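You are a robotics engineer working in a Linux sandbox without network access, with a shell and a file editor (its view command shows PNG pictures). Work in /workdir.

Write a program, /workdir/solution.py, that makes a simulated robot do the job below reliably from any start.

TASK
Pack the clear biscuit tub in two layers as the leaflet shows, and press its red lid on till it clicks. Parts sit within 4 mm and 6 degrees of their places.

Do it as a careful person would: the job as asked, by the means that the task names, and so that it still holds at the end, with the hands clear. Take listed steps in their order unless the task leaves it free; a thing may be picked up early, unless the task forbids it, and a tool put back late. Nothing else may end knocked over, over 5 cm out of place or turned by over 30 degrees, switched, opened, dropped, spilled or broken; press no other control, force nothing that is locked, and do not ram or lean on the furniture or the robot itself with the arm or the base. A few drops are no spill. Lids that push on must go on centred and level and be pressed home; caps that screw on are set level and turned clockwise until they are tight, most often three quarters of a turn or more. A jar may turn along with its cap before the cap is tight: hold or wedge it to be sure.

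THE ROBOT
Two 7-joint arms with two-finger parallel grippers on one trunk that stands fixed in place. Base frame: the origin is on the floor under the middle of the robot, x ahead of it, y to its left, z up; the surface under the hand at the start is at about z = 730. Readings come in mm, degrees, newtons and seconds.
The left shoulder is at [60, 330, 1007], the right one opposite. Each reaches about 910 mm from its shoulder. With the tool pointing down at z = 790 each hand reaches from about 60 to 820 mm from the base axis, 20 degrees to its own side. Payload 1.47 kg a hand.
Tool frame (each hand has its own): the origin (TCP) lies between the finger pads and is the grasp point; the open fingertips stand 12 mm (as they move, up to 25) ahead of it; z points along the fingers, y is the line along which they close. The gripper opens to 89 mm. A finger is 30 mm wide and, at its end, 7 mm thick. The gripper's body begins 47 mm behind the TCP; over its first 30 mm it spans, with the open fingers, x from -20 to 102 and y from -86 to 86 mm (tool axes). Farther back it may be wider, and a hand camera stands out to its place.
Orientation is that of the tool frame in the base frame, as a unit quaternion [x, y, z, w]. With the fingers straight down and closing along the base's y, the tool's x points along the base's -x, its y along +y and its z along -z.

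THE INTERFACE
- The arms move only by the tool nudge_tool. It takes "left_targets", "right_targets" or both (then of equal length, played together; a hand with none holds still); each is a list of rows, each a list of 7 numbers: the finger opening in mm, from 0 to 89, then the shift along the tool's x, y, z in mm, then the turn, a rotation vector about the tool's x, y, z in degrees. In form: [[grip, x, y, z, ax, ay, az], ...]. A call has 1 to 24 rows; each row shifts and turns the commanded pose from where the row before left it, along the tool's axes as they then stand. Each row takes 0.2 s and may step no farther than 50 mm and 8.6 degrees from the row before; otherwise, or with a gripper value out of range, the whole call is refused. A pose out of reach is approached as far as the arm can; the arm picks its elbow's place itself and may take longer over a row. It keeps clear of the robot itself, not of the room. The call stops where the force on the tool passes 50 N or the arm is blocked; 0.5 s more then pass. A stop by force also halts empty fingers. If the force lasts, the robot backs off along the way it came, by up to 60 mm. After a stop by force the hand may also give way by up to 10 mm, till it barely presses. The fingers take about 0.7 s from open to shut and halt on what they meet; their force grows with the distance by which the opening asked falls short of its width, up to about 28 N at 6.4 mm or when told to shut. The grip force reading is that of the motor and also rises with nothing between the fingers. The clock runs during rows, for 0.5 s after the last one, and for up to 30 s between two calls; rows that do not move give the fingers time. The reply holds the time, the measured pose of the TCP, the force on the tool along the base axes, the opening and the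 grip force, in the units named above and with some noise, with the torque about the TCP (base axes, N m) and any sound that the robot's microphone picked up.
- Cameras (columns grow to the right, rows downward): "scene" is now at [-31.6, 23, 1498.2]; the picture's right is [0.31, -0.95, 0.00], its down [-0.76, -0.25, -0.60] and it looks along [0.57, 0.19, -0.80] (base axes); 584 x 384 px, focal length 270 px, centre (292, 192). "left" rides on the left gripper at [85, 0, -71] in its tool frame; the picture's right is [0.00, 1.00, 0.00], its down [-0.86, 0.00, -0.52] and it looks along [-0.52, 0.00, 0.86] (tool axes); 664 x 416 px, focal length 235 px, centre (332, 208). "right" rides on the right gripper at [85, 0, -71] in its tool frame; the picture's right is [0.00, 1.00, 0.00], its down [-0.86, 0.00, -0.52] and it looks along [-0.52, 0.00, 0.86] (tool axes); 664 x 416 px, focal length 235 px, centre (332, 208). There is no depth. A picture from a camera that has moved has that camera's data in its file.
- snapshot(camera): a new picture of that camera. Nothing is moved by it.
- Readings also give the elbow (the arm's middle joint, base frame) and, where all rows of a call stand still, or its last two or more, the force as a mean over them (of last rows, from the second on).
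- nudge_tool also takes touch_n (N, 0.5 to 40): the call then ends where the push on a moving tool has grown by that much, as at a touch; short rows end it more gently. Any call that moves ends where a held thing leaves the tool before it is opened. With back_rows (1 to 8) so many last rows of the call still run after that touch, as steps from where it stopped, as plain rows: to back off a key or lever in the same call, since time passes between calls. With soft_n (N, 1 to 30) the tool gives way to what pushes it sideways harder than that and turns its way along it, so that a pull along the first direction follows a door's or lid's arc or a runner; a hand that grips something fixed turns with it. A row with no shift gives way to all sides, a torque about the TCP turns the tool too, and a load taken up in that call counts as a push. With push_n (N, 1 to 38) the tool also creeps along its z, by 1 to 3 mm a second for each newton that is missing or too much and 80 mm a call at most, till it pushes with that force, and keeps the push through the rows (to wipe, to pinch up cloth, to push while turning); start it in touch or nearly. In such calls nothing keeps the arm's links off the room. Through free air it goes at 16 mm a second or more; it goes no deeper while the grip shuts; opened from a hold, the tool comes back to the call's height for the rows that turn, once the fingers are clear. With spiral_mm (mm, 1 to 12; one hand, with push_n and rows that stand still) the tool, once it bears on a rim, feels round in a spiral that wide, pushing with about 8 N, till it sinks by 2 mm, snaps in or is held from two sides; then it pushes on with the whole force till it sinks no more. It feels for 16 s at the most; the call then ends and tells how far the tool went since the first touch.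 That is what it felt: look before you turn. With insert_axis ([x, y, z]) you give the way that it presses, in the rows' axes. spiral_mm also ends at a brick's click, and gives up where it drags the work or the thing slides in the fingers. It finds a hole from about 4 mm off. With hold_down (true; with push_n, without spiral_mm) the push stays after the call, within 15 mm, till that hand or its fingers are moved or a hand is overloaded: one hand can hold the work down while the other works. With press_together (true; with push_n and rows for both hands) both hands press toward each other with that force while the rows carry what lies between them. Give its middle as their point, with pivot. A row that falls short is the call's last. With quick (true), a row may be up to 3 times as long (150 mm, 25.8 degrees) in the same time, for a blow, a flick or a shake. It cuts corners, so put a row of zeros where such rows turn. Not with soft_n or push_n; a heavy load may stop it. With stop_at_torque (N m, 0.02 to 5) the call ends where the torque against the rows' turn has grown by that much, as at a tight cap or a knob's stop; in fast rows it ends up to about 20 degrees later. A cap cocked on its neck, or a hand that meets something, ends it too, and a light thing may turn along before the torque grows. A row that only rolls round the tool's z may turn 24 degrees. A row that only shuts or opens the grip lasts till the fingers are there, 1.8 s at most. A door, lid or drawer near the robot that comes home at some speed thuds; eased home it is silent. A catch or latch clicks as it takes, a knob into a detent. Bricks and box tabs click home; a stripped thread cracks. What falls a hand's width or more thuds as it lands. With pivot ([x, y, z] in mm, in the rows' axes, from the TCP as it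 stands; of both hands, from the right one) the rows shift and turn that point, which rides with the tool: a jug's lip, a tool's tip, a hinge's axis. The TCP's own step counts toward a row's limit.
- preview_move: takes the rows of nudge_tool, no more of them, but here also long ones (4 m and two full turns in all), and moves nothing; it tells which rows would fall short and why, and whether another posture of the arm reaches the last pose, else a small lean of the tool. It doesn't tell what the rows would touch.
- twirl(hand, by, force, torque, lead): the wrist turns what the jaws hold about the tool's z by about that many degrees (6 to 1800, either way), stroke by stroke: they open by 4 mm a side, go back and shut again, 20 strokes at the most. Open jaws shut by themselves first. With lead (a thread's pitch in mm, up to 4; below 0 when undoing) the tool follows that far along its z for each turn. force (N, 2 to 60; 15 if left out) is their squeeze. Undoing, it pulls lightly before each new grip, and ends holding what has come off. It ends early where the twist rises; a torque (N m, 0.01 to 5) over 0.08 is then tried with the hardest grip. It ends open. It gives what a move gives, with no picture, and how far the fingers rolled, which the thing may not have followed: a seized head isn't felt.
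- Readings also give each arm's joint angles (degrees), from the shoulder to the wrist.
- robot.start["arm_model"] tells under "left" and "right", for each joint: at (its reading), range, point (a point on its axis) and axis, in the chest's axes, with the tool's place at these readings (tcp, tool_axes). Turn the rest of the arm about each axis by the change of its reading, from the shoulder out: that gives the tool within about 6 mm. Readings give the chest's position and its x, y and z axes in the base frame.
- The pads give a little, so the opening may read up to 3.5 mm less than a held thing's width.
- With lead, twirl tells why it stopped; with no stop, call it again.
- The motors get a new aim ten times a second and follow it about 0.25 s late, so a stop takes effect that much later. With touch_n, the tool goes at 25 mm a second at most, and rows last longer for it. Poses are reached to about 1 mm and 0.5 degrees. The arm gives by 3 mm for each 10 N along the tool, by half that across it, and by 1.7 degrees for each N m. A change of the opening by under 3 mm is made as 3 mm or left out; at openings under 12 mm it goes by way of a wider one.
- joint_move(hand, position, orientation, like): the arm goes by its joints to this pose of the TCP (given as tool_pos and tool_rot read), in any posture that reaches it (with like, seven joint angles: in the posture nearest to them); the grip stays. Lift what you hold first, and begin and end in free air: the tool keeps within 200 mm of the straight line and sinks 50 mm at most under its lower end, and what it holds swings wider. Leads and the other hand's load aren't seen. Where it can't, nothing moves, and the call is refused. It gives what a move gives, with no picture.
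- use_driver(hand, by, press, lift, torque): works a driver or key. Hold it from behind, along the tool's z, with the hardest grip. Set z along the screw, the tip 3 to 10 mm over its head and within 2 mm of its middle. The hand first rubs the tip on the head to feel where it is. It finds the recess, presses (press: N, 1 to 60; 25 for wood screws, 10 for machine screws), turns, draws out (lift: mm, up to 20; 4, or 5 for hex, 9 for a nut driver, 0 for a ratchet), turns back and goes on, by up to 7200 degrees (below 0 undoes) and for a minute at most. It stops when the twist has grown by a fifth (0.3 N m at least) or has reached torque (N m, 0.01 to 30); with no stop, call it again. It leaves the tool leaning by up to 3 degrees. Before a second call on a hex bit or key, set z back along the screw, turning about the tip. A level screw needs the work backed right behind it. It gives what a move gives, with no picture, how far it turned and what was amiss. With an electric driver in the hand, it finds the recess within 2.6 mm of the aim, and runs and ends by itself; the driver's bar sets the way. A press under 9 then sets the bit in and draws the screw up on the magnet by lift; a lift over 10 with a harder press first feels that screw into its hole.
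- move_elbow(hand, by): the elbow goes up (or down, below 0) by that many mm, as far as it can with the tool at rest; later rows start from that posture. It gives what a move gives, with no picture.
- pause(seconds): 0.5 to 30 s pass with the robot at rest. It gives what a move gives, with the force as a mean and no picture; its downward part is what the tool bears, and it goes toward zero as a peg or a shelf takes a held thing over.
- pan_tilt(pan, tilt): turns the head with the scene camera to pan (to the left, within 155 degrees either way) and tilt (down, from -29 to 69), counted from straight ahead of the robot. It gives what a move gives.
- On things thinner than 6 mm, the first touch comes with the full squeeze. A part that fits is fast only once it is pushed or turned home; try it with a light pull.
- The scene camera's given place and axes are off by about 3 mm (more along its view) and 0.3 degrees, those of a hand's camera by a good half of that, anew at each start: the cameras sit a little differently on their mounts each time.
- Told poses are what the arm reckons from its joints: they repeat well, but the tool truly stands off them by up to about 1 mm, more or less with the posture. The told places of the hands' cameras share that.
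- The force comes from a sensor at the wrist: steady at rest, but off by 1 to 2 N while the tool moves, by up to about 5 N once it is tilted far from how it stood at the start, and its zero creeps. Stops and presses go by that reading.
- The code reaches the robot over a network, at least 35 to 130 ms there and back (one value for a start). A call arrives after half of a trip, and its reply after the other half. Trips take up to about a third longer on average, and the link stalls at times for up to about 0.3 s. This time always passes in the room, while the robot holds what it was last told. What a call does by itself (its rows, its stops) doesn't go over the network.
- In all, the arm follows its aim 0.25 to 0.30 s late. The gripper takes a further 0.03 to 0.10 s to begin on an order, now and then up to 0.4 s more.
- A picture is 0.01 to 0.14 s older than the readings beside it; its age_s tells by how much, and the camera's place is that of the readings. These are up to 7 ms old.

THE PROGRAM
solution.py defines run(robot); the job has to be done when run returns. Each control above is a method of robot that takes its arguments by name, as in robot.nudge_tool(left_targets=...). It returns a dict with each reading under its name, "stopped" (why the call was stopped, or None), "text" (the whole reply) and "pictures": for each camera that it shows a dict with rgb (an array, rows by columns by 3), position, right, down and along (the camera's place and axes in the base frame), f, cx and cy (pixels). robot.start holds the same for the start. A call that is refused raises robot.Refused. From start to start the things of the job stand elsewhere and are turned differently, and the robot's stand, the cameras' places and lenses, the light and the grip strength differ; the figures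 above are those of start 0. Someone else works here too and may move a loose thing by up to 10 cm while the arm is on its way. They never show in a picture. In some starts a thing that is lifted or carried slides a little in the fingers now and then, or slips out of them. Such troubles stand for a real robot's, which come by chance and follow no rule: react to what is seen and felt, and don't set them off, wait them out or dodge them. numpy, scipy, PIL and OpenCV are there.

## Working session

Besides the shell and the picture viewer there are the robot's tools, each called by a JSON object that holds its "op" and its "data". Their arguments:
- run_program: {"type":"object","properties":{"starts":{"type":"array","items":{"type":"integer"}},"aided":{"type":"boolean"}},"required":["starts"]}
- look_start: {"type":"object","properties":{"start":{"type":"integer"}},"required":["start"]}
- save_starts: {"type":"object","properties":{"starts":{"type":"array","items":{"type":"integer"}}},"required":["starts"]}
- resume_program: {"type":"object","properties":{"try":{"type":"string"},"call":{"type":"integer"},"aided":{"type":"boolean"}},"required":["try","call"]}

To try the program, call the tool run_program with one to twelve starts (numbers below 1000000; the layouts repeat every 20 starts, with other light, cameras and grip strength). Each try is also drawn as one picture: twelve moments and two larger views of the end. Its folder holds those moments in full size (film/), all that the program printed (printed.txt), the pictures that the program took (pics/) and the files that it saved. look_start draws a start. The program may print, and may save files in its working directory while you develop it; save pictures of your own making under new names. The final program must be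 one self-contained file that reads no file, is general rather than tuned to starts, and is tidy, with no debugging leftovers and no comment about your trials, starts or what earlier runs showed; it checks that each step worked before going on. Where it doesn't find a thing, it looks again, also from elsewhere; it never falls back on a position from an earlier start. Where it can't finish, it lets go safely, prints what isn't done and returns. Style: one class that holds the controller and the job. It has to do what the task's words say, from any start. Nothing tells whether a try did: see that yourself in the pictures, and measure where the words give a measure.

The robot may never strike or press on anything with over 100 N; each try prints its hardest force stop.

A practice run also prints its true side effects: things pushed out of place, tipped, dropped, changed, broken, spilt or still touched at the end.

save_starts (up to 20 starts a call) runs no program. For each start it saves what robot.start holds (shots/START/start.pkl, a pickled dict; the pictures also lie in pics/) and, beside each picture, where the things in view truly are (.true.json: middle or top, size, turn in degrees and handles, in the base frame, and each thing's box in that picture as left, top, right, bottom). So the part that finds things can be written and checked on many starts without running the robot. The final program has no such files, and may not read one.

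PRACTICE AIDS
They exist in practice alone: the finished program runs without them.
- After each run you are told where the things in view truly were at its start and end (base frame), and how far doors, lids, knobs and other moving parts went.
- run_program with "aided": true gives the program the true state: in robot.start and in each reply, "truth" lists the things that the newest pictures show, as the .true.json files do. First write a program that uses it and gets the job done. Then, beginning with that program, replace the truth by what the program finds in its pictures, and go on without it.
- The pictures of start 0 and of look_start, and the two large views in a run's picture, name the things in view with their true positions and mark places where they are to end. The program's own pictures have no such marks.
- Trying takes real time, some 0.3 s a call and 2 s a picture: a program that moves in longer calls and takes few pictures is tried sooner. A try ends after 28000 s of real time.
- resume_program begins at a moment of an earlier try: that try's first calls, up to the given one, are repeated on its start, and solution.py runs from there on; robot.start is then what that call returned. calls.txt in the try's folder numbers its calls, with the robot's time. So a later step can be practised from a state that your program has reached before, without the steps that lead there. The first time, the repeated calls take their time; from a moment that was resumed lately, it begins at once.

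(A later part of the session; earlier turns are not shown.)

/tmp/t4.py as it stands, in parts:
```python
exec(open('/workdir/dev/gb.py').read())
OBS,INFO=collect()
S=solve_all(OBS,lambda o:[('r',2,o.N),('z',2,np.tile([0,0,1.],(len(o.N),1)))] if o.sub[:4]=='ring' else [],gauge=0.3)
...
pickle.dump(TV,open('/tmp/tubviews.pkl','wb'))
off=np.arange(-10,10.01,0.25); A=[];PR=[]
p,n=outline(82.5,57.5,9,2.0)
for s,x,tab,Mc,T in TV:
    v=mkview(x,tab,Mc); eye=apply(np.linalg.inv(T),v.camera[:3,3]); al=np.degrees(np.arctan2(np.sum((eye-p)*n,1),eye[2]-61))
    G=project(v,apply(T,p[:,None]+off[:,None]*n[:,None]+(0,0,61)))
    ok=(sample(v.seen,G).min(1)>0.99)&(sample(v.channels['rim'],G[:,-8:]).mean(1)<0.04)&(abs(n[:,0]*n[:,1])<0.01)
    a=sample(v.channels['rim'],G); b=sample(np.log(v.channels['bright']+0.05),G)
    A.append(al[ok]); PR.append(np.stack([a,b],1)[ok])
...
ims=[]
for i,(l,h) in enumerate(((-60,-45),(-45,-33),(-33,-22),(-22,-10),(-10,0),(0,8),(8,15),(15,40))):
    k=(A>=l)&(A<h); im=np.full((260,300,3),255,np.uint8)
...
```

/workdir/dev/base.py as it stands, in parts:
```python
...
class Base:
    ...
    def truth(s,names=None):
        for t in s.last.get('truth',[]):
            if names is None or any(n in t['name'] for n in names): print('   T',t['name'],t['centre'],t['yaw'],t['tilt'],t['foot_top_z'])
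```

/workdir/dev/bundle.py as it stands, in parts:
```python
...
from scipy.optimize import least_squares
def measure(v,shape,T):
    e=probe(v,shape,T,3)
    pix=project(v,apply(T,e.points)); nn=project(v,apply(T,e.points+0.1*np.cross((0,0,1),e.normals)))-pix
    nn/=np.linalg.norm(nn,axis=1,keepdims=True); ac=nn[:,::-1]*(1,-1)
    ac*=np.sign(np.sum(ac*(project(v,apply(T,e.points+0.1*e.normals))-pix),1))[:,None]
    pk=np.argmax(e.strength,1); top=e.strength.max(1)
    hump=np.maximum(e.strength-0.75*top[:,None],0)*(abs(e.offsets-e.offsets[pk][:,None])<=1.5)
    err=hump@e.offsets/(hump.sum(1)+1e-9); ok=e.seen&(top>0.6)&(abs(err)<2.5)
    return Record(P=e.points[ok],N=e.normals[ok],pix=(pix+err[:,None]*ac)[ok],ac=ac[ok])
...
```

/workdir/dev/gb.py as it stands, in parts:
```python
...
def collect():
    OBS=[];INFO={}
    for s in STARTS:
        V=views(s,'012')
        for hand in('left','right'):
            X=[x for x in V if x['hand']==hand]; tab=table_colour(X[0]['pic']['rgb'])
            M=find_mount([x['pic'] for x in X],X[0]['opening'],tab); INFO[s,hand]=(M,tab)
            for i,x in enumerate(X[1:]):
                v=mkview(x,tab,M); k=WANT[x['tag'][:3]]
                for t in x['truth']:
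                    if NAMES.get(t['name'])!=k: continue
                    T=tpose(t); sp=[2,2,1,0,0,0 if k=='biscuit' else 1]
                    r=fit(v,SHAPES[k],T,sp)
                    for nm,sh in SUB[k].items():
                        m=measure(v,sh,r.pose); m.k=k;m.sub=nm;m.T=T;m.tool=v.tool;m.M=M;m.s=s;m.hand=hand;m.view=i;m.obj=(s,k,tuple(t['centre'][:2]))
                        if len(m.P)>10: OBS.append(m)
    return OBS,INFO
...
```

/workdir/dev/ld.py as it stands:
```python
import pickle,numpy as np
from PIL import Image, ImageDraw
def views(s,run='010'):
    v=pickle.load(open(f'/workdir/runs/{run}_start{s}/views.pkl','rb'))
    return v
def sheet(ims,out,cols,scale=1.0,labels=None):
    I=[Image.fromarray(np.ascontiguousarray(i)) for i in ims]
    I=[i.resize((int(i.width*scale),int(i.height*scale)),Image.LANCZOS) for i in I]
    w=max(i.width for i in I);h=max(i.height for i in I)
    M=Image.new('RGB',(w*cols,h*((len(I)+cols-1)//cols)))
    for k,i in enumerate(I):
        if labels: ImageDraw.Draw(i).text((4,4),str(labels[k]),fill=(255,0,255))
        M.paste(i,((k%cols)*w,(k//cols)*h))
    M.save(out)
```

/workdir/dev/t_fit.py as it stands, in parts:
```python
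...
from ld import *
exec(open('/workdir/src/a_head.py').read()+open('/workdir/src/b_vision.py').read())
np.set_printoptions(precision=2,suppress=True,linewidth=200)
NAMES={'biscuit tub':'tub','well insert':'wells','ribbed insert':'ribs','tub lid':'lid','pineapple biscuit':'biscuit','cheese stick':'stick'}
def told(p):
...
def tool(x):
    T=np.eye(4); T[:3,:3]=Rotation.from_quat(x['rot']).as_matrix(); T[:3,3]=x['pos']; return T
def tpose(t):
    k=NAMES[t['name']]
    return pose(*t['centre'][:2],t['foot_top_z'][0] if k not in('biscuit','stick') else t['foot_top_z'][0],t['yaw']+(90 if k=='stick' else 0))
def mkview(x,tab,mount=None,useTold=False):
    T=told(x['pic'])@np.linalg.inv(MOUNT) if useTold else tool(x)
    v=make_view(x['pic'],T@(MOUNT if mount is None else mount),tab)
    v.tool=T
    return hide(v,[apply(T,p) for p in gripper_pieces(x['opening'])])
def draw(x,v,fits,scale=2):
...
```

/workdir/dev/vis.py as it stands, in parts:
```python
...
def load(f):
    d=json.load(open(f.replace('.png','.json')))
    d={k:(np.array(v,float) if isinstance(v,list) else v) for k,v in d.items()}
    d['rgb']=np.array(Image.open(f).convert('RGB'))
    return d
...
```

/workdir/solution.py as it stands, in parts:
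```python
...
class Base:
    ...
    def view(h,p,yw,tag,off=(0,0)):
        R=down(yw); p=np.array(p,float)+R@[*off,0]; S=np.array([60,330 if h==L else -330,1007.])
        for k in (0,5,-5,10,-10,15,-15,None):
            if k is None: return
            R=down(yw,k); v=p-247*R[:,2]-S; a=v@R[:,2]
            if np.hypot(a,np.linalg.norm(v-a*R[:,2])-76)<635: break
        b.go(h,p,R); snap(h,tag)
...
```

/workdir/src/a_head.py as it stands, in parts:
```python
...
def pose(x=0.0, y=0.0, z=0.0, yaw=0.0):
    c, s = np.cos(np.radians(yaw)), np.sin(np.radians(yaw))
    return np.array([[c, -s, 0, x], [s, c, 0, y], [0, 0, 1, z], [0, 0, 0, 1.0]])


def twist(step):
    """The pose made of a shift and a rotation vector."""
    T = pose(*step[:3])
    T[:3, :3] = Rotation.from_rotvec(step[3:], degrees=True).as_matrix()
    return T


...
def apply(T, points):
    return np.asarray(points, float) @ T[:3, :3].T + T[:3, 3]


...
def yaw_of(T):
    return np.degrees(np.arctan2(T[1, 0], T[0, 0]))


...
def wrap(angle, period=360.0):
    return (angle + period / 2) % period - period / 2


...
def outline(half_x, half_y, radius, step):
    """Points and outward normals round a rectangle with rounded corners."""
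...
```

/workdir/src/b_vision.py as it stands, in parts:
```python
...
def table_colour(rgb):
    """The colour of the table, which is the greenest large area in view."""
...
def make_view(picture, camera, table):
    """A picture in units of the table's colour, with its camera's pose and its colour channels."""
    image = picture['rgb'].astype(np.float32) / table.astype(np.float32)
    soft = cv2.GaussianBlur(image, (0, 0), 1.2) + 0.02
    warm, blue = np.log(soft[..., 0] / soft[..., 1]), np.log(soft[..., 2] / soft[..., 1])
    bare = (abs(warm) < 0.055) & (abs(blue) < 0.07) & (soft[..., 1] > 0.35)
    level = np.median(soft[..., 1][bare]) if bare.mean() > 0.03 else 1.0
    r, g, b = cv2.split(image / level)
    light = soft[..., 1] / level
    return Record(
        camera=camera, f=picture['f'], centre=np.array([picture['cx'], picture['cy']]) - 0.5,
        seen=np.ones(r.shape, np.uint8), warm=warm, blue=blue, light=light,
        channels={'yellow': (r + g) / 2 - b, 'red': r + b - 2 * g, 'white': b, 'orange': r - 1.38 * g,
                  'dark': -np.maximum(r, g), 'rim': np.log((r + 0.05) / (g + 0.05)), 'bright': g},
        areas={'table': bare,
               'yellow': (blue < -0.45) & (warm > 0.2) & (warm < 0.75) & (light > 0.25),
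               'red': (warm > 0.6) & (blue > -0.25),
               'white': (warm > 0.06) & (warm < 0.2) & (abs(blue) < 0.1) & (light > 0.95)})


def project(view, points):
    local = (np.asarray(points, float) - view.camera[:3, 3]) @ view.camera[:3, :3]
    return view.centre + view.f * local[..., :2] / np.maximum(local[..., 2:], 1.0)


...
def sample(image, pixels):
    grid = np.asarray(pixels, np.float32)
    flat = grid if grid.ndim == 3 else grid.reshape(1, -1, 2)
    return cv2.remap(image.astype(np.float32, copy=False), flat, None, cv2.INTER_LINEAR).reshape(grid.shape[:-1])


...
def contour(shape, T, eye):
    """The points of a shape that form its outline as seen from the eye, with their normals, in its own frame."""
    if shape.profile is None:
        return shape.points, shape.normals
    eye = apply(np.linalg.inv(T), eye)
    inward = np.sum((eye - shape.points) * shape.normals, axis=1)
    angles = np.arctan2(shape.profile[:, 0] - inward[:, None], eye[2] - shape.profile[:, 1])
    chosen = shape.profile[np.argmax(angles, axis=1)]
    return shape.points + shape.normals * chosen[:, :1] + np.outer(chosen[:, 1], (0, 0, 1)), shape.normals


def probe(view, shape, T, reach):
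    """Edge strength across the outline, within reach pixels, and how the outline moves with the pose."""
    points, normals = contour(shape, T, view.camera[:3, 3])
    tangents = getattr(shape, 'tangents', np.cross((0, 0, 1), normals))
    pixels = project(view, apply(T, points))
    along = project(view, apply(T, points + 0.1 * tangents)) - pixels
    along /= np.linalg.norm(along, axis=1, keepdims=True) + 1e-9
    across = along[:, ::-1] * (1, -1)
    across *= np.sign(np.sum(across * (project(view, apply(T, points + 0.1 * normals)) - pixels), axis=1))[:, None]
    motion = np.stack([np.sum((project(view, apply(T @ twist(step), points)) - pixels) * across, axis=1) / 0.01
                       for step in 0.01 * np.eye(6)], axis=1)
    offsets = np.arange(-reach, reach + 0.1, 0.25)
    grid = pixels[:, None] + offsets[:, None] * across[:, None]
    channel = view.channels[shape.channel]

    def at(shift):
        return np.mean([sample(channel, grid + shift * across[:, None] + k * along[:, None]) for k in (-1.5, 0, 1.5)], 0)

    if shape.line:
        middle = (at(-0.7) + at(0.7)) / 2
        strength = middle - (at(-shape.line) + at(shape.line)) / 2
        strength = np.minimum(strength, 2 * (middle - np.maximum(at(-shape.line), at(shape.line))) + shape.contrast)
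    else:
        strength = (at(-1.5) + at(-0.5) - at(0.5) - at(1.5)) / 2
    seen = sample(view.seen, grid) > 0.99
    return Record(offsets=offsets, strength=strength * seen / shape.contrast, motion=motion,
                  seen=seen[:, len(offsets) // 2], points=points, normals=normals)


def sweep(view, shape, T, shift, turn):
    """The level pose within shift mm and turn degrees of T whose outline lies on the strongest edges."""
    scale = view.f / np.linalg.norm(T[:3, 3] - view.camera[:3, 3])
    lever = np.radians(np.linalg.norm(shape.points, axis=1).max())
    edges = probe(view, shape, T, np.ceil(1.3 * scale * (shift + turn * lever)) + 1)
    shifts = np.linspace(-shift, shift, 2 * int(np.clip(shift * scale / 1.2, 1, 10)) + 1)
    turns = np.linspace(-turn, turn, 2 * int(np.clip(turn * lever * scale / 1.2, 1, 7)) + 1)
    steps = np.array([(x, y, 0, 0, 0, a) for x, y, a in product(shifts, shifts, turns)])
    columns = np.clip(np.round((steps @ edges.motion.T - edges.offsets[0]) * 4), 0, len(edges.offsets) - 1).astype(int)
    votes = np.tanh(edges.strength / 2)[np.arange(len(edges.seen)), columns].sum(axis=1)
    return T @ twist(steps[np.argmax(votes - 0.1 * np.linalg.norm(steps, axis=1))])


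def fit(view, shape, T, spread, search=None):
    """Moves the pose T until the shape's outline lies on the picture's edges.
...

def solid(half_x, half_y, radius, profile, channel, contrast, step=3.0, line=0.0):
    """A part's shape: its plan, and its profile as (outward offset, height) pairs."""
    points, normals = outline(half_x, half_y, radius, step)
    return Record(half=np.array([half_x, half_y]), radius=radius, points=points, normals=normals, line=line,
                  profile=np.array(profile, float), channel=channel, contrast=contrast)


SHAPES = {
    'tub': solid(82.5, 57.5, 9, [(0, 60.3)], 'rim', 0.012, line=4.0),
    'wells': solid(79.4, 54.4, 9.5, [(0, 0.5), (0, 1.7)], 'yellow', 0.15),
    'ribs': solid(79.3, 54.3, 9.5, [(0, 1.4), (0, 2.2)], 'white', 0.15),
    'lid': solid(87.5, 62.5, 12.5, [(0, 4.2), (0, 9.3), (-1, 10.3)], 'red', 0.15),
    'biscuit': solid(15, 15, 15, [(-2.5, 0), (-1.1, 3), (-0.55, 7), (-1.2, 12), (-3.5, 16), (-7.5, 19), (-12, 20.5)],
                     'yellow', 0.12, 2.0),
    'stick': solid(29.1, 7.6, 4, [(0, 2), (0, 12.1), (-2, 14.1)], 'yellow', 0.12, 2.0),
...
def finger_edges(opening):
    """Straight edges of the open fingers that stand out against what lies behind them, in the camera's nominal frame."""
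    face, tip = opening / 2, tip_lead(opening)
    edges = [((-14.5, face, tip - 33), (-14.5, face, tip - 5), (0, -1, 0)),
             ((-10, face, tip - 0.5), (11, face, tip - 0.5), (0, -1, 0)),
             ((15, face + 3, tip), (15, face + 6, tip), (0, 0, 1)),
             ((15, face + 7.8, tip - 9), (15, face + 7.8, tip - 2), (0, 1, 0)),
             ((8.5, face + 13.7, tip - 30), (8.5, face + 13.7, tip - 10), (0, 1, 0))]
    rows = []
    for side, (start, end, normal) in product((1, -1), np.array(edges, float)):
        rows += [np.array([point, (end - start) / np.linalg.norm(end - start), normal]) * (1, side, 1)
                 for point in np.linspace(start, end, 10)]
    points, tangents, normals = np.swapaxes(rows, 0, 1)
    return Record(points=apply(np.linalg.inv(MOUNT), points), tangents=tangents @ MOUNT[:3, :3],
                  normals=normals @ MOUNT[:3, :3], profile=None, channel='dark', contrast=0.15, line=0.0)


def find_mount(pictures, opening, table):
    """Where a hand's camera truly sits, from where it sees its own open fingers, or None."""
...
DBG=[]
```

View /tmp/b.png

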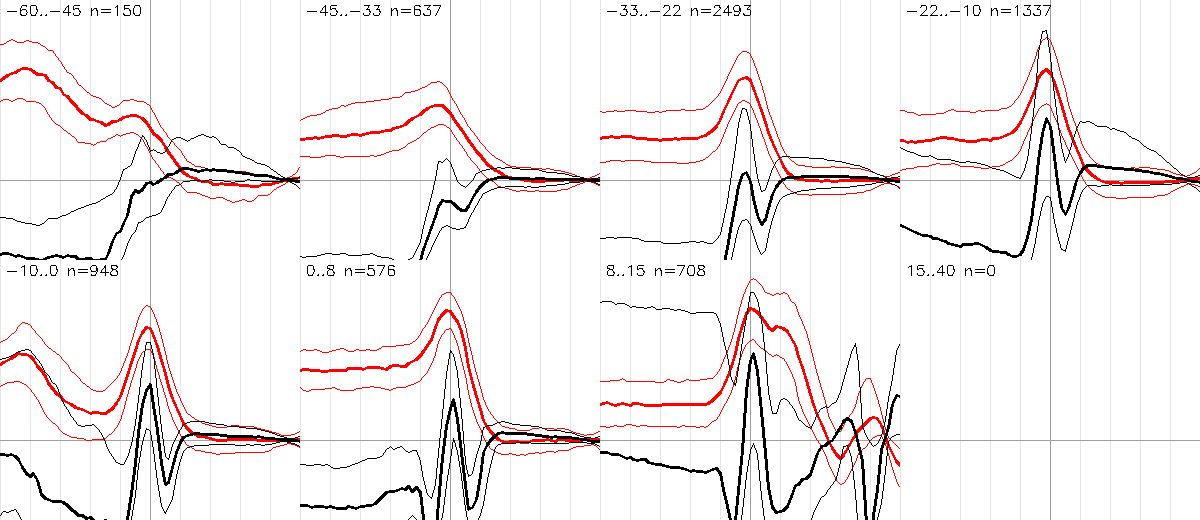

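```bash
cd /workdir && python3 - <<'E'
s=open('src/b_vision.py').read()
a=s.index("    channel = view.channels[shape.channel]"); b=s.index("def sweep(")
s=s[:a]+'''
    def at(channel, shift):
        return np.mean([sample(view.channels[channel], grid + shift * across[:, None] + k * along[:, None])
                        for k in (-2, 0, 2)], axis=0)

    def line(channel, width, contrast):
        middle, inside, outside = at(channel, 0) / contrast, at(channel, -width) / contrast, at(channel, width) / contrast
        rise = np.minimum(middle - (inside + outside) / 2, 2 * (middle - np.maximum(inside, outside)) + 0.5)
        return 2 * np.tanh(rise / 2)

    if shape.channel == 'rim':
        strength = PW[0] * line('rim', PW[1], PW[2]) + PW[3] * line('bright', PW[4], PW[5])
    else:
        strength = sum(at(shape.channel, -k) - at(shape.channel, k) for k in (0.5, 1.5)) / 0.3
    seen = sample(view.seen, grid) > 0.99
    return Record(offsets=offsets, strength=strength * seen, motion=motion, seen=seen[:, len(offsets) // 2],
                  points=points, normals=normals)
PW=[0.5,4,0.02,0.5,1.6,0.04]

'''+s[b:]
s=s.replace("'rim': np.log((r + 0.05) / (g + 0.05)), 'bright': g}","'rim': cv2.GaussianBlur(np.log((r + 0.05) / (g + 0.05)), (0, 0), 0.8),\n                  'bright': np.log((r + 2 * g + b) / 4 + 0.05)}")
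s=s.replace("def solid(half_x, half_y, radius, profile, channel, contrast, step=3.0, line=0.0):","def solid(half_x, half_y, radius, profile, channel, step=3.0):")
s=s.replace("normals=normals, line=line,\n                  profile=np.array(profile, float), channel=channel, contrast=contrast)","normals=normals,\n                  profile=np.array(profile, float), channel=channel)")
s=s.replace("'rim', 0.012, line=4.0)","'rim')").replace(", 0.15),\n","),\n").replace("'yellow', 0.12, 2.0)","'yellow', 2.0)").replace("channel='dark', contrast=0.15, line=0.0)","channel='dark')")
open('src/b_vision.py','w').write(s)
E
cat > /tmp/t5.py <<'E'
exec(open('/workdir/dev/t_fit.py').read())
TV=pickle.load(open('/tmp/tubviews.pkl','rb'))
VS=[(mkview(x,tab,Mc),T) for s,x,tab,Mc,T in TV]
rng=np.random.default_rng(0)
def run(name,half=False):
    E=[];Q=[]
    for v,T in VS:
        if half:  # only the part near the camera
            v=Record(**vars(v)); v.seen=v.seen.copy(); v.seen[int(project(v,apply(T,[0,0,61]))[1])-15:]=0
        for k in range(2):
            T1=T@twist([*rng.uniform(-5,5,2),0,0,0,rng.uniform(-2,2)])
            r=fit(v,SHAPES['tub'],T1,[8,8,0,0,0,4],(7,3)); d=r.pose[:3,3]-T[:3,3]
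            E.append([*(v.tool[:3,:3].T@d)[:2],wrap(yaw_of(r.pose)-yaw_of(T))]); Q.append(r.share)
    E=np.array(E); bad=np.abs(E).max(1)>1.5
    print(name,'bad',bad.sum(),'mean',E[~bad].mean(0),'sd',E[~bad].std(0),'max',abs(E[~bad]).max(0),'share',np.percentile(np.array(Q)[~bad],(0,10,50)),np.array(Q)[bad])
for pw in ([1,4,0.02,0,1.6,0.04],[0,4,0.02,1,1.6,0.04],[0.5,4,0.02,0.5,1.6,0.04],[0.7,4,0.02,0.7,1.6,0.04],[0.7,3.5,0.015,0.7,2.0,0.05],[0.6,4,0.02,0.8,1.5,0.06]):
    PW[:]=pw; run(pw); run('  half',True)
E
python3 /tmp/t5.py
```

```text
[1, 4, 0.02, 0, 1.6, 0.04] bad 32 mean [ 0.06 -0.04  0.03] sd [0.37 0.18 0.15] max [1.4  0.4  0.85] share [0.38 0.72 0.87] [0.59 0.4  0.59 0.84 0.84 0.58 0.56 0.67 0.66 0.57 0.57 0.4  0.48 0.78 0.78 0.46 0.46 0.46 0.76 0.76 0.57 0.57 0.54 0.58 0.58 0.58 0.62 0.62 0.87 0.87 0.57 0.57]
  half bad 24 mean [-0.03 -0.08 -0.01] sd [0.47 0.23 0.3 ] max [1.43 0.83 0.93] share [0.58 0.81 0.97] [0.55 0.55 0.83 0.83 1.   0.98 0.74 0.74 0.44 0.44 0.92 0.95 0.55 0.57 0.85 0.33 0.74 0.74 0.71 0.74 0.75 0.83 0.62 0.62]
[0, 4, 0.02, 1, 1.6, 0.04] bad 35 mean [ 0.11  0.04 -0.03] sd [0.24 0.19 0.09] max [0.59 0.57 0.24] share [0.73 0.82 0.9 ] [0.38 0.86 0.52 0.54 0.82 0.33 0.65 0.64 0.76 0.76 0.67 0.67 0.71 0.54 0.8  0.84 0.84 0.62 0.84 0.86 0.86 0.49 0.68 0.6  0.74 0.75 0.73 0.7  0.74 0.73 0.87 0.87 0.83 0.67 0.75]
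  half bad 45 mean [ 0.2   0.02 -0.06] sd [0.47 0.36 0.17] max [1.32 1.45 0.35] share [0.77 0.8  0.91] [0.56 0.86 0.81 0.88 0.9  0.95 0.78 0.82 0.8  0.95 0.95 0.68 0.75 0.68 0.88 0.8  0.7  0.76 0.89 0.64 0.8  0.93 0.83 1.   1.   0.86 0.75 0.57 0.72 0.75 0.88 0.79 0.95 0.95 0.81 0.81 0.79 0.83 0.83
 0.78 0.78 0.95 0.78 0.91 0.88]
[0.5, 4, 0.02, 0.5, 1.6, 0.04] bad 19 mean [ 0.05  0.01 -0.01] sd [0.29 0.2  0.08] max [0.77 0.53 0.23] share [0.65 0.67 0.82] [0.6  0.6  0.64 0.64 0.45 0.42 0.42 0.59 0.75 0.49 0.57 0.57 0.71 0.76 0.72 0.67 0.54 0.83 0.59]
  half bad 20 mean [ 0.09 -0.05 -0.08] sd [0.27 0.19 0.14] max [0.74 0.44 0.33] share [0.69 0.82 0.92] [0.68 0.81 0.83 1.   1.   0.74 0.45 0.9  0.9  0.86 0.83 0.82 0.47 0.47 1.   0.65 0.66 0.67 0.9  0.9 ]
[0.7, 4, 0.02, 0.7, 1.6, 0.04] bad 18 mean [ 0.08  0.   -0.02] sd [0.27 0.19 0.08] max [0.76 0.53 0.25] share [0.67 0.71 0.83] [0.63 0.66 0.65 0.49 0.45 0.45 0.6  0.8  0.8  0.54 0.76 0.76 0.62 0.73 0.72 0.85 0.85 0.54]
  half bad 21 mean [ 0.09 -0.04 -0.07] sd [0.31 0.21 0.14] max [1.27 0.58 0.32] share [0.69 0.82 0.91] [0.43 0.72 0.83 0.52 0.59 0.6  0.49 0.88 0.9  0.64 0.54 0.9  0.9  0.82 0.88 0.98 0.58 0.98 0.95 0.69 0.6 ]
[0.7, 3.5, 0.015, 0.7, 2.0, 0.05] bad 16 mean [ 0.06  0.03 -0.01] sd [0.3  0.19 0.07] max [0.96 0.51 0.24] share [0.56 0.65 0.8 ] [0.69 0.69 0.51 0.29 0.6  0.6  0.81 0.81 0.58 0.79 0.79 0.72 0.69 0.73 0.86 0.86]
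  half bad 14 mean [ 0.01 -0.06 -0.07] sd [0.3  0.21 0.13] max [0.86 0.47 0.4 ] share [0.69 0.8  0.95] [0.86 1.   1.   0.46 0.9  0.88 0.9  0.81 0.8  0.89 1.   1.   0.67 0.79]
[0.6, 4, 0.02, 0.8, 1.5, 0.06] bad 18 mean [ 0.05  0.01 -0.02] sd [0.28 0.19 0.08] max [0.75 0.55 0.23] share [0.68 0.71 0.83] [0.62 0.59 0.42 0.66 0.66 0.43 0.43 0.8  0.8  0.58 0.76 0.85 0.63 0.76 0.72 0.6  0.83 0.83]
  half bad 21 mean [ 0.03 -0.03 -0.07] sd [0.37 0.23 0.14] max [1.32 0.63 0.34] share [0.73 0.78 0.92] [0.58 0.31 0.83 0.49 0.74 1.   0.74 0.65 0.89 0.86 0.64 0.51 0.98 1.   0.84 0.84 0.52 0.58 0.98 0.68 0.7 ]
```

```bash
cd /workdir && cat > /tmp/t6.py <<'E'
exec(open('/workdir/dev/t_fit.py').read())
TV=pickle.load(open('/tmp/tubviews.pkl','rb'))
rng=np.random.default_rng(0); PW[:]=[0.7,3.5,0.015,0.7,2.0,0.05]
ims=[]
for i,(s,x,tab,Mc,T) in enumerate(TV):
    v=mkview(x,tab,Mc)
    for k in range(2):
        T1=T@twist([*rng.uniform(-5,5,2),0,0,0,rng.uniform(-2,2)])
        r=fit(v,SHAPES['tub'],T1,[8,8,0,0,0,4],(7,3)); d=v.tool[:3,:3].T@(r.pose[:3,3]-T[:3,3])
        if abs(d).max()>1.5:
            r0=fit(v,SHAPES['tub'],T,[8,8,0,0,0,4])
            print(s,i%7,d[:2],round(wrap(yaw_of(r.pose)-yaw_of(T)),2),round(r.share,2),'true',round(r0.share,2)); 
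            ims.append(draw(x,v,[r],2)[200:800,330:1000]); break
sheet(ims[:6],'/tmp/a.png',3,0.95)
E
python3 /tmp/t6.py
```

```text
24 2 [6.73 0.2 ] 0.12 0.69 true 0.69
24 6 [11.88 -0.15] 0.02 0.49 true 0.77
35 0 [-5.03 -0.41] -0.21 0.51 true 0.49
35 2 [ 9.57 -0.  ] -0.01 0.6 true 0.77
35 3 [4.02 0.26] -0.07 0.81 true 0.74
35 6 [-9.49  0.44] 0.1 0.4 true 0.65
38 2 [10.28  0.09] -0.1 0.59 true 0.79
38 3 [-2.93  0.3 ] 0.03 0.81 true 0.73
38 6 [-3.82 -0.18] 0.13 0.69 true 0.82
26 3 [ 4.9  -0.09] -0.05 0.73 true 0.79
20 3 [-9.3   0.07] -0.14 0.62 true 0.74
```

View /tmp/a.png

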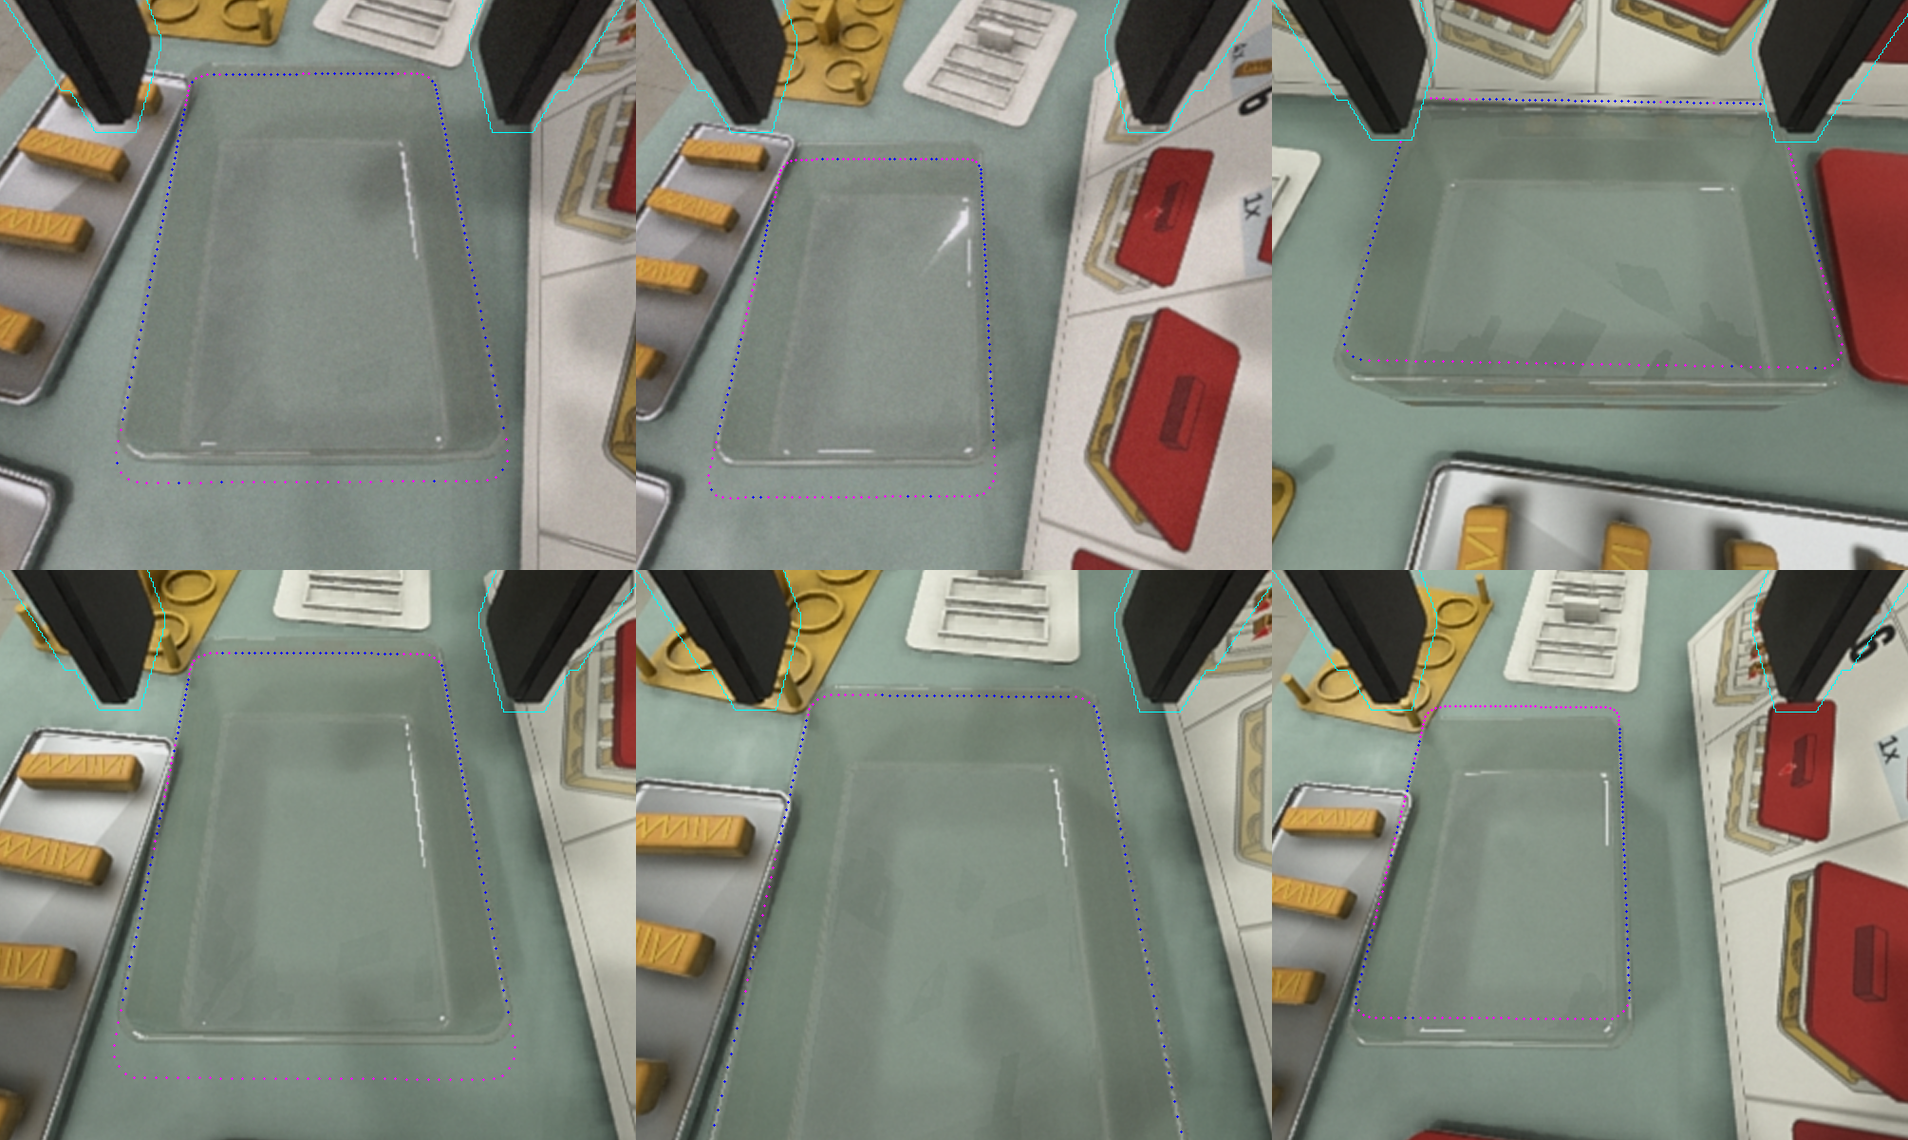

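```bash
cd /workdir && python3 - <<'E'
s=open('src/b_vision.py').read()
s=s.replace('''    chosen = shape.profile[np.argmax(angles, axis=1)]
    return shape.points + shape.normals * chosen[:, :1] + np.outer(chosen[:, 1], (0, 0, 1)), shape.normals
''','''    chosen = shape.profile[np.argmax(angles, axis=1)]
    points = shape.points + shape.normals * chosen[:, :1] + np.outer(chosen[:, 1], (0, 0, 1))
    # Seen at a flat angle, the tub's far rim is lost among reflections.
    keep = angles.max(axis=1) < np.radians(PA[0] if shape.channel == 'rim' else 180)
    return points[keep], shape.normals[keep]
PA=[38]
''')
s=s.replace('''    votes = np.tanh(edges.strength / 2)[np.arange(len(edges.seen)), columns].sum(axis=1)
    return T @ twist(steps[np.argmax(votes - 0.1 * np.linalg.norm(steps, axis=1))])''','''    support = cv2.dilate(np.tanh(np.maximum(edges.strength, 0) / 2), np.ones((1, 5), np.uint8))
    votes = support[np.arange(len(support)), columns].sum(axis=1)
    return T @ twist(steps[np.argmax(votes - 0.1 * np.linalg.norm(steps, axis=1))])''')
s=s.replace("np.clip(shift * scale / 1.2, 1, 10)","np.clip(shift * scale, 1, 12)").replace("np.clip(turn * lever * scale / 1.2, 1, 7)","np.clip(turn * lever * scale, 0, 8)")
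s=s.replace("    turns = np.linspace(-turn, turn, 2 * int(np.clip(turn * lever * scale, 0, 8)) + 1)","    turns = np.linspace(-turn, turn, 2 * int(np.clip(np.ceil(turn * lever * scale), 0, 8)) + 1)")
open('src/b_vision.py','w').write(s)
s=open('/tmp/t5.py').read()
s=s[:s.index("for pw in")]+'''
for pa,pw in ((38,[0.7,3.5,0.015,0.7,2.0,0.05]),(38,[0.5,4,0.02,0.7,1.6,0.04]),(38,[0.7,3,0.012,0.7,1.6,0.04]),(45,[0.7,3,0.012,0.7,1.6,0.04])):
    PW[:]=pw; PA[0]=pa; run((pa,pw)); run('  half',True)
'''
s=s.replace("E.append(","\n            if r.doubt[:2].max()>0.6: continue\n            E.append(").replace("print(name,'bad'","print(name,len(E),'bad'")
open('/tmp/t5.py','w').write(s)
E
python3 /tmp/t5.py
```

```text
(38, [0.7, 3.5, 0.015, 0.7, 2.0, 0.05]) 72 bad 0 mean [ 0.05 -0.   -0.01] sd [0.25 0.19 0.08] max [0.76 0.48 0.19] share [0.66 0.74 0.9 ] []
  half 72 bad 4 mean [ 0.04 -0.07 -0.08] sd [0.26 0.19 0.12] max [0.74 0.42 0.4 ] share [0.69 0.79 0.95] [0.7  0.7  0.67 0.67]
(38, [0.5, 4, 0.02, 0.7, 1.6, 0.04]) 72 bad 1 mean [ 0.09 -0.01 -0.02] sd [0.27 0.18 0.09] max [0.74 0.46 0.26] share [0.68 0.77 0.88] [0.74]
  half 72 bad 3 mean [ 0.07 -0.06 -0.09] sd [0.28 0.18 0.12] max [0.74 0.39 0.32] share [0.76 0.8  0.92] [0.64 0.7  0.7 ]
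(38, [0.7, 3, 0.012, 0.7, 1.6, 0.04]) 72 bad 2 mean [ 0.06 -0.01 -0.02] sd [0.25 0.17 0.09] max [0.79 0.46 0.25] share [0.69 0.79 0.89] [0.72 0.72]
  half 73 bad 6 mean [ 0.05 -0.08 -0.09] sd [0.26 0.17 0.13] max [0.77 0.4  0.41] share [0.67 0.78 0.93] [0.56 0.74 0.82 0.71 0.67 0.67]
(45, [0.7, 3, 0.012, 0.7, 1.6, 0.04]) 84 bad 4 mean [ 0.05  0.01 -0.03] sd [0.29 0.19 0.08] max [0.82 0.53 0.24] share [0.53 0.68 0.85] [0.79 0.8  0.85 0.85]
  half 72 bad 3 mean [ 0.04 -0.07 -0.09] sd [0.26 0.17 0.13] max [0.77 0.42 0.41] share [0.67 0.79 0.92] [0.71 0.67 0.67]
```

```bash
cd /workdir && python3 - <<'E'
s=open('/tmp/t4.py').read()
a=s.index("OBS,INFO=collect()"); b=s.index("off=np.arange")
s=s[:a]+"TV=pickle.load(open('/tmp/tubviews.pkl','rb'))\n"+s[b:]
s=s.replace("outline(82.5,57.5,9,2.0)","outline(81,56,8,2.0)").replace("eye[2]-61","eye[2]-4").replace("(0,0,61)","(0,0,4)").replace("np.log(v.channels['bright']+0.05)","v.channels['bright']").replace("(-60,-45),(-45,-33),(-33,-22),(-22,-10),(-10,0),(0,8),(8,15),(15,40)","(-60,-40),(-40,-30),(-30,-20),(-20,-12),(-12,-5),(-5,0),(0,5),(5,40)")
open('/tmp/t7.py','w').write(s)
E
python3 /tmp/t7.py
```

```text
(no output)
```

View /tmp/b.png

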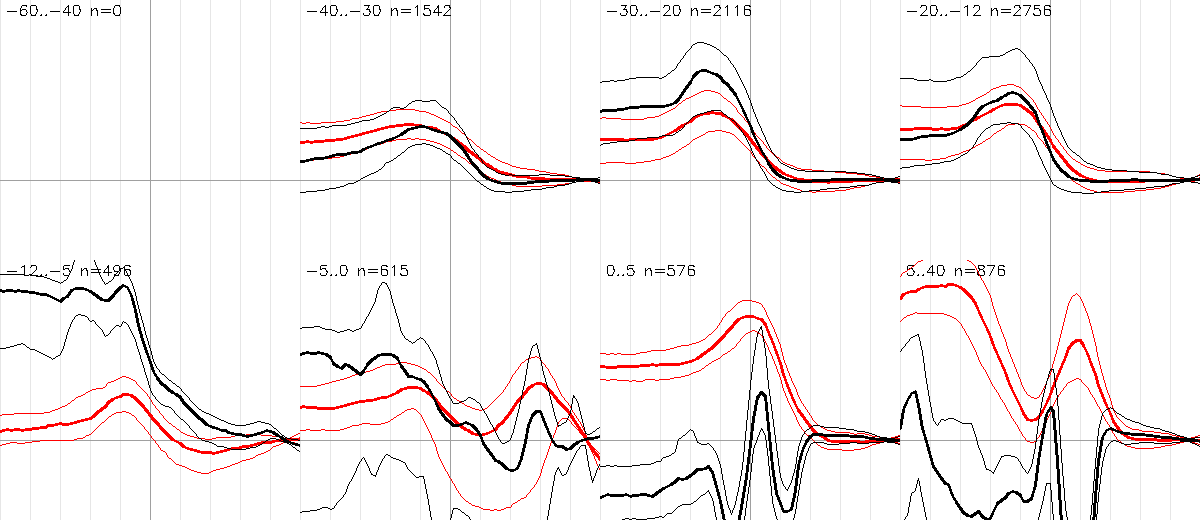

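```bash
cd /workdir && python3 - <<'E'
s=open('src/b_vision.py').read()
s=s.replace("strength = PW[0] * line('rim', PW[1], PW[2]) + PW[3] * line('bright', PW[4], PW[5])","strength = 0.7 * (line('rim', 3.5, 0.015) + line('bright', 2.0, 0.05))").replace("PW=[0.5,4,0.02,0.5,1.6,0.04]\n","\n").replace("PA=[38]\n","").replace("PA[0]","38")
s=s.replace("'white': (warm > 0.06) & (warm < 0.2) & (abs(blue) < 0.1) & (light > 0.95)})","""'white': (warm > 0.06) & (warm < 0.2) & (abs(blue) < 0.1) & (light > 0.95)})""")
s+='''

# ---------------------------------------------------------------- searching

def plan_distance(points, half, radius=0.0):
    """Signed distance in plan from a rectangle with rounded corners."""
    gap = abs(np.asarray(points, float)[..., :2]) - np.asarray(half) + radius
    return np.linalg.norm(np.maximum(gap, 0), axis=-1) + np.minimum(gap.max(axis=-1), 0) - radius


def candidates(views, kind, height, centre, span):
    """Level poses at which the pictures have a patch of about the part's colour and plan, the likeliest first."""
    shape = SHAPES[kind]
    cell = 3.0 if shape.half[0] > 50 else 2.0
    xs, ys = (np.arange(c - s, c + s, cell) for c, s in zip(centre, span))

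    def from_above(layer, rise):
        points = np.stack(np.meshgrid(xs, ys, height + rise, indexing='ij'), axis=-1)[:, :, 0]
        total, count = 0.0, 0.0
        for view in views:
            pixels = project(view, points)
            total = total + sample(cv2.blur(layer(view) * view.seen.astype(np.float32), (2, 2)), pixels)
            count = count + sample(view.seen, pixels)
        return total / np.maximum(count, 1.0)

    def greyness(view):
        return np.clip(view.warm / 0.03, -1, 1.5) * view.areas['glass']

    def ridges(view):
        rim = view.channels['rim']
        ridge = np.clip((rim - cv2.GaussianBlur(rim, (0, 0), 2.5)) / 0.005, -1.5, 1.5)
        return ridge * cv2.erode(view.areas['glass'].astype(np.uint8), np.ones((7, 7), np.uint8))

    if kind == 'tub':
        terms = [(from_above(lambda view: greyness(view) - ~view.areas['glass'] * 1.0, 4), -99, -4, 0.5),
                 (from_above(greyness, 4), 4, 14, -0.5), (from_above(ridges, 60), -2, 2, 1.0)]
    else:
        rise = shape.profile[:, 1].mean()
        own = from_above(lambda view: view.areas[shape.channel], rise)
        other = from_above(lambda view: ~view.areas[shape.channel], rise)
        terms = [(own - other, -99, -2, 1.0), (own, 5, 12, -1.0)]
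        if shape.half[0] > 50:
            terms.append((from_above(lambda view: view.areas['table'], 0), 5, 12, 0.3))
    size = int((np.linalg.norm(shape.half) + 15) / cell)
    stencil = np.stack(np.meshgrid(*[cell * np.arange(-size, size + 1)] * 2, 0.0, indexing='ij'), axis=-1)[:, :, 0]
    yaws = [0.0] if kind == 'biscuit' else np.arange(0, 180, 3.0 if kind == 'tub' else 6.0)
    scores = []
    for yaw in yaws:
        distance = plan_distance(apply(pose(yaw=-yaw), stencil), shape.half, shape.radius)
        bands = [((distance > low) & (distance < high)).astype(np.float32) for _, low, high, _ in terms]
        scores.append(sum(weight * cv2.filter2D(layer, -1, band / band.sum(), borderType=cv2.BORDER_CONSTANT)
                          for (layer, _, _, weight), band in zip(terms, bands)))
    best, turned = np.max(scores, axis=0), np.argmax(scores, axis=0)
    peaks = np.argwhere((best == cv2.dilate(best, np.ones((11, 11), np.uint8))) & (best > 0.3))
    peaks = sorted(peaks, key=lambda peak: -best[tuple(peak)])[:6 if shape.half[0] > 50 else 24]
    DBG.append([round(float(best[tuple(p)]),2) for p in peaks])
    return [pose(xs[i], ys[j], height, yaws[turned[i, j]]) for i, j in peaks]


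def measure(view, kind, T, shift=6.0, turn=4.0):
    """Fits a part that stands level near the pose T."""
    turn = 0.0 if kind == 'biscuit' else turn * (2 if kind == 'stick' else 1)
    return fit(view, SHAPES[kind], T, (shift, shift, 0.7, 0, 0, turn), (shift, turn))


def convincing(result, share=0.62):
    return result.share > share and result.visible > 0.3 and result.doubt[:2].max() < 1.2


def locate(views, kind, height, centre, span):
    """The parts of a kind that stand at this height within span of the centre, the best fit first."""
    found = []
    for guess in candidates(views, kind, height, centre, span):
        results = [result for result in (measure(view, kind, guess) for view in views) if convincing(result)]
        if results:
            found.append(max(results, key=lambda result: result.share * result.visible))
    found.sort(key=lambda result: -result.share * result.visible)
    return [result for k, result in enumerate(found)
            if all(np.linalg.norm(result.pose[:2, 3] - other.pose[:2, 3]) > 14 for other in found[:k])]
'''
s=s.replace("areas={'table': bare,","areas={'table': bare,\n               'glass': (abs(warm - 0.01) < 0.08) & (abs(blue) < 0.07) & (light > 0.4) & (light < 1.35),")
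open('src/b_vision.py','w').write(s)
E
sed -i 's/def measure(v,shape,T)/def measure_(v,shape,T)/; s/m=measure(/m=measure_(/' dev/bundle.py dev/gb.py
cat > /tmp/t8.py <<'E'
exec(open('/workdir/dev/t_fit.py').read())
import time,json,glob
def report(tag,vs,truth):
    out=tag; t0=time.time()
    for k in SHAPES:
        Ts=[tpose(t) for t in truth if NAMES.get(t['name'])==k]
        R=locate(vs,k,734 if k in('biscuit','stick') else 730,(620,30),(300,560))
        ok=[];fp=[]
        for r in R:
            d=[np.linalg.norm(r.pose[:2,3]-T[:2,3]) for T in Ts]
            (ok if d and min(d)<8 else fp).append((r,min(d) if d else 0))
        out+=f" | {k} {len(ok)}/{len(Ts)}"+(f" s{min(r.share for r,d in ok):.2f} e{max(d for r,d in ok):.1f}" if ok else '')+''.join(f" FP({r.pose[0,3]:.0f},{r.pose[1,3]:.0f},{r.share:.2f},{r.visible:.1f})" for r,d in fp)
        if k=='tub': out+=str(DBG[-1][:3])
    print(out,round(time.time()-t0,1))
for run,S in (('010',(1,2,3,4,8,10,13,19)),('012',(21,24,35,38,26,20))):
  for s in S:
    V=views(s,run); vs=[]; truth={}
    for x in V[:2]:
        tab=table_colour(x['pic']['rgb']); X=[y for y in V if y['hand']==x['hand']]
        vs.append(mkview(x,tab,find_mount([y['pic'] for y in X],x['opening'],tab)))
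    for x in V:
        for t in x['truth']: truth[t['name'],tuple(t['centre'])]=t
    report(str(s),vs,list(truth.values()))
E
python3 /tmp/t8.py
```

```text
1 | tub 1/1 s0.88 e0.7 FP(586,-20,0.77,1.0)[0.94, 0.7, 0.49] | wells 1/1 s0.95 e1.7 | ribs 1/1 s1.00 e1.9 | lid 1/1 s1.00 e0.3 | biscuit 6/6 s1.00 e0.7 | stick 4/4 s0.97 e2.3 2.9
2 | tub 0/1 FP(691,110,0.66,0.7)[0.55, 0.54, 0.41] | wells 1/1 s0.96 e1.0 | ribs 1/1 s1.00 e1.7 | lid 1/1 s0.84 e2.3 | biscuit 6/6 s1.00 e2.1 | stick 4/4 s1.00 e3.1 2.8
3 | tub 1/1 s0.72 e5.4[0.55, 0.48, 0.4] | wells 1/1 s0.99 e0.8 | ribs 1/1 s1.00 e1.0 FP(846,191,0.63,1.0) | lid 1/1 s1.00 e0.2 | biscuit 6/6 s1.00 e2.0 | stick 4/4 s0.90 e1.2 FP(470,248,0.65,0.8) 2.8
4 | tub 0/1[1.03, 0.72, 0.66] | wells 1/1 s0.94 e1.7 | ribs 1/1 s1.00 e1.6 | lid 1/1 s1.00 e0.9 | biscuit 6/6 s1.00 e5.1 | stick 4/4 s0.99 e2.3 2.9
8 | tub 1/1 s0.66 e2.5[0.72, 0.59, 0.53] | wells 1/1 s0.98 e1.1 | ribs 1/1 s1.00 e2.1 | lid 1/1 s0.93 e2.6 | biscuit 6/6 s1.00 e1.9 | stick 4/4 s0.84 e1.8 3.0
10 | tub 0/1 FP(670,49,0.80,0.9) FP(695,73,0.64,0.7)[0.63, 0.48, 0.41] | wells 1/1 s0.98 e2.3 | ribs 1/1 s1.00 e2.7 | lid 1/1 s1.00 e0.6 | biscuit 6/6 s1.00 e4.5 | stick 4/4 s0.99 e3.0 3.0
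13 | tub 1/1 s0.76 e2.9 FP(802,159,0.62,0.8)[0.6, 0.58, 0.52] | wells 1/1 s0.99 e0.8 | ribs 1/1 s0.99 e3.7 | lid 1/1 s1.00 e1.1 | biscuit 6/6 s0.83 e1.7 | stick 4/4 s0.96 e2.8 2.9
19 | tub 1/1 s0.96 e0.5[1.01, 0.67, 0.63] | wells 1/1 s0.97 e0.3 | ribs 1/1 s1.00 e0.9 | lid 1/1 s1.00 e0.7 | biscuit 6/6 s0.98 e1.0 | stick 4/4 s0.99 e1.4 3.0
21 | tub 1/1 s0.92 e1.3 FP(585,-20,0.79,1.0) FP(585,41,0.73,0.8)[0.89, 0.59, 0.49] | wells 1/1 s0.96 e1.0 | ribs 1/1 s1.00 e1.1 | lid 1/1 s1.00 e0.3 | biscuit 6/6 s1.00 e1.4 | stick 4/4 s1.00 e1.7 2.9
24 | tub 1/1 s0.65 e6.0 FP(596,85,0.62,0.8)[0.95, 0.72, 0.67] | wells 1/1 s0.94 e0.3 | ribs 1/1 s1.00 e0.3 | lid 1/1 s1.00 e1.3 | biscuit 6/6 s1.00 e2.2 | stick 4/4 s0.87 e2.6 2.9
35 | tub 1/1 s0.62 e3.3 FP(598,29,0.68,0.7) FP(650,63,0.67,0.6)[0.78, 0.5, 0.43] | wells 1/1 s0.93 e1.8 | ribs 1/1 s1.00 e1.4 | lid 1/1 s1.00 e0.2 | biscuit 6/6 s1.00 e2.9 | stick 4/4 s0.99 e2.3 2.9
38 | tub 1/1 s0.75 e1.7 FP(616,-3,0.77,0.6) FP(616,48,0.73,0.7)[0.55, 0.53, 0.52] | wells 1/1 s0.94 e0.8 | ribs 1/1 s1.00 e0.5 | lid 1/1 s1.00 e0.6 | biscuit 6/6 s1.00 e1.8 | stick 4/4 s0.99 e1.4 2.9
26 | tub 1/1 s0.74 e6.7[0.67, 0.56, 0.45] | wells 1/1 s0.97 e1.0 | ribs 1/1 s1.00 e2.0 | lid 1/1 s1.00 e1.0 | biscuit 6/6 s1.00 e1.9 | stick 4/4 s0.96 e0.9 FP(464,240,0.67,0.8) 2.9
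20 | tub 0/1[0.56, 0.49, 0.46] | wells 1/1 s0.98 e0.9 | ribs 1/1 s1.00 e0.7 | lid 1/1 s1.00 e0.4 | biscuit 6/6 s1.00 e1.6 | stick 4/4 s0.77 e1.5 2.8
```

```bash
cd /workdir && cat > /tmp/t9.py <<'E'
exec(open('/workdir/dev/t_fit.py').read())
ims=[]
for run,S in (('010',(2,3,10,13)),('012',(38,20))):
  for s in S:
    V=views(s,run); vs=[]
    for x in V[:2]:
        tab=table_colour(x['pic']['rgb']); X=[y for y in V if y['hand']==x['hand']]
        vs.append(mkview(x,tab,find_mount([y['pic'] for y in X],x['opening'],tab)))
    T=[tpose(t) for x in V for t in x['truth'] if t['name']=='biscuit tub'][0]
    C=candidates(vs,'tub',730,(620,30),(300,560))
    print(s,[(np.round(c[:2,3]-T[:2,3]).tolist(),round(wrap(yaw_of(c)-yaw_of(T),180))) for c in C[:3]])
    P=np.stack(np.meshgrid(T[0,3]-np.arange(-160,160,1.),T[1,3]-np.arange(-160,160,1.),734,indexing='ij'),-1)[:,:,0]
    for v in vs:
        a=sample(v.warm*v.seen,project(v,P)); im=np.repeat(np.clip(100+a*2000,0,255).astype(np.uint8)[...,None],3,2)
        g=sample(v.areas['glass'],project(v,P))<0.5; im[g,0]//=2
        ims.append(im)
sheet(ims,'/tmp/a.png',6,1)
E
python3 /tmp/t9.py
```

```text
2 [([20.0, 29.0], 87), ([-4.0, 2.0], 0), ([17.0, -22.0], 87)]
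3 [([1.0, 3.0], -1), ([22.0, 27.0], -88), ([58.0, 30.0], -1)]
10 [([-1.0, 1.0], -2), ([-25.0, -2.0], -2), ([26.0, -23.0], 88)]
13 [([0.0, 1.0], -1), ([12.0, -23.0], 86), ([9.0, 25.0], 86)]
38 [([-2.0, 2.0], 0), ([28.0, 5.0], -6), ([25.0, -19.0], -87)]
20 [([8.0, 27.0], 88), ([-1.0, 0.0], 1), ([20.0, -42.0], -89)]
```

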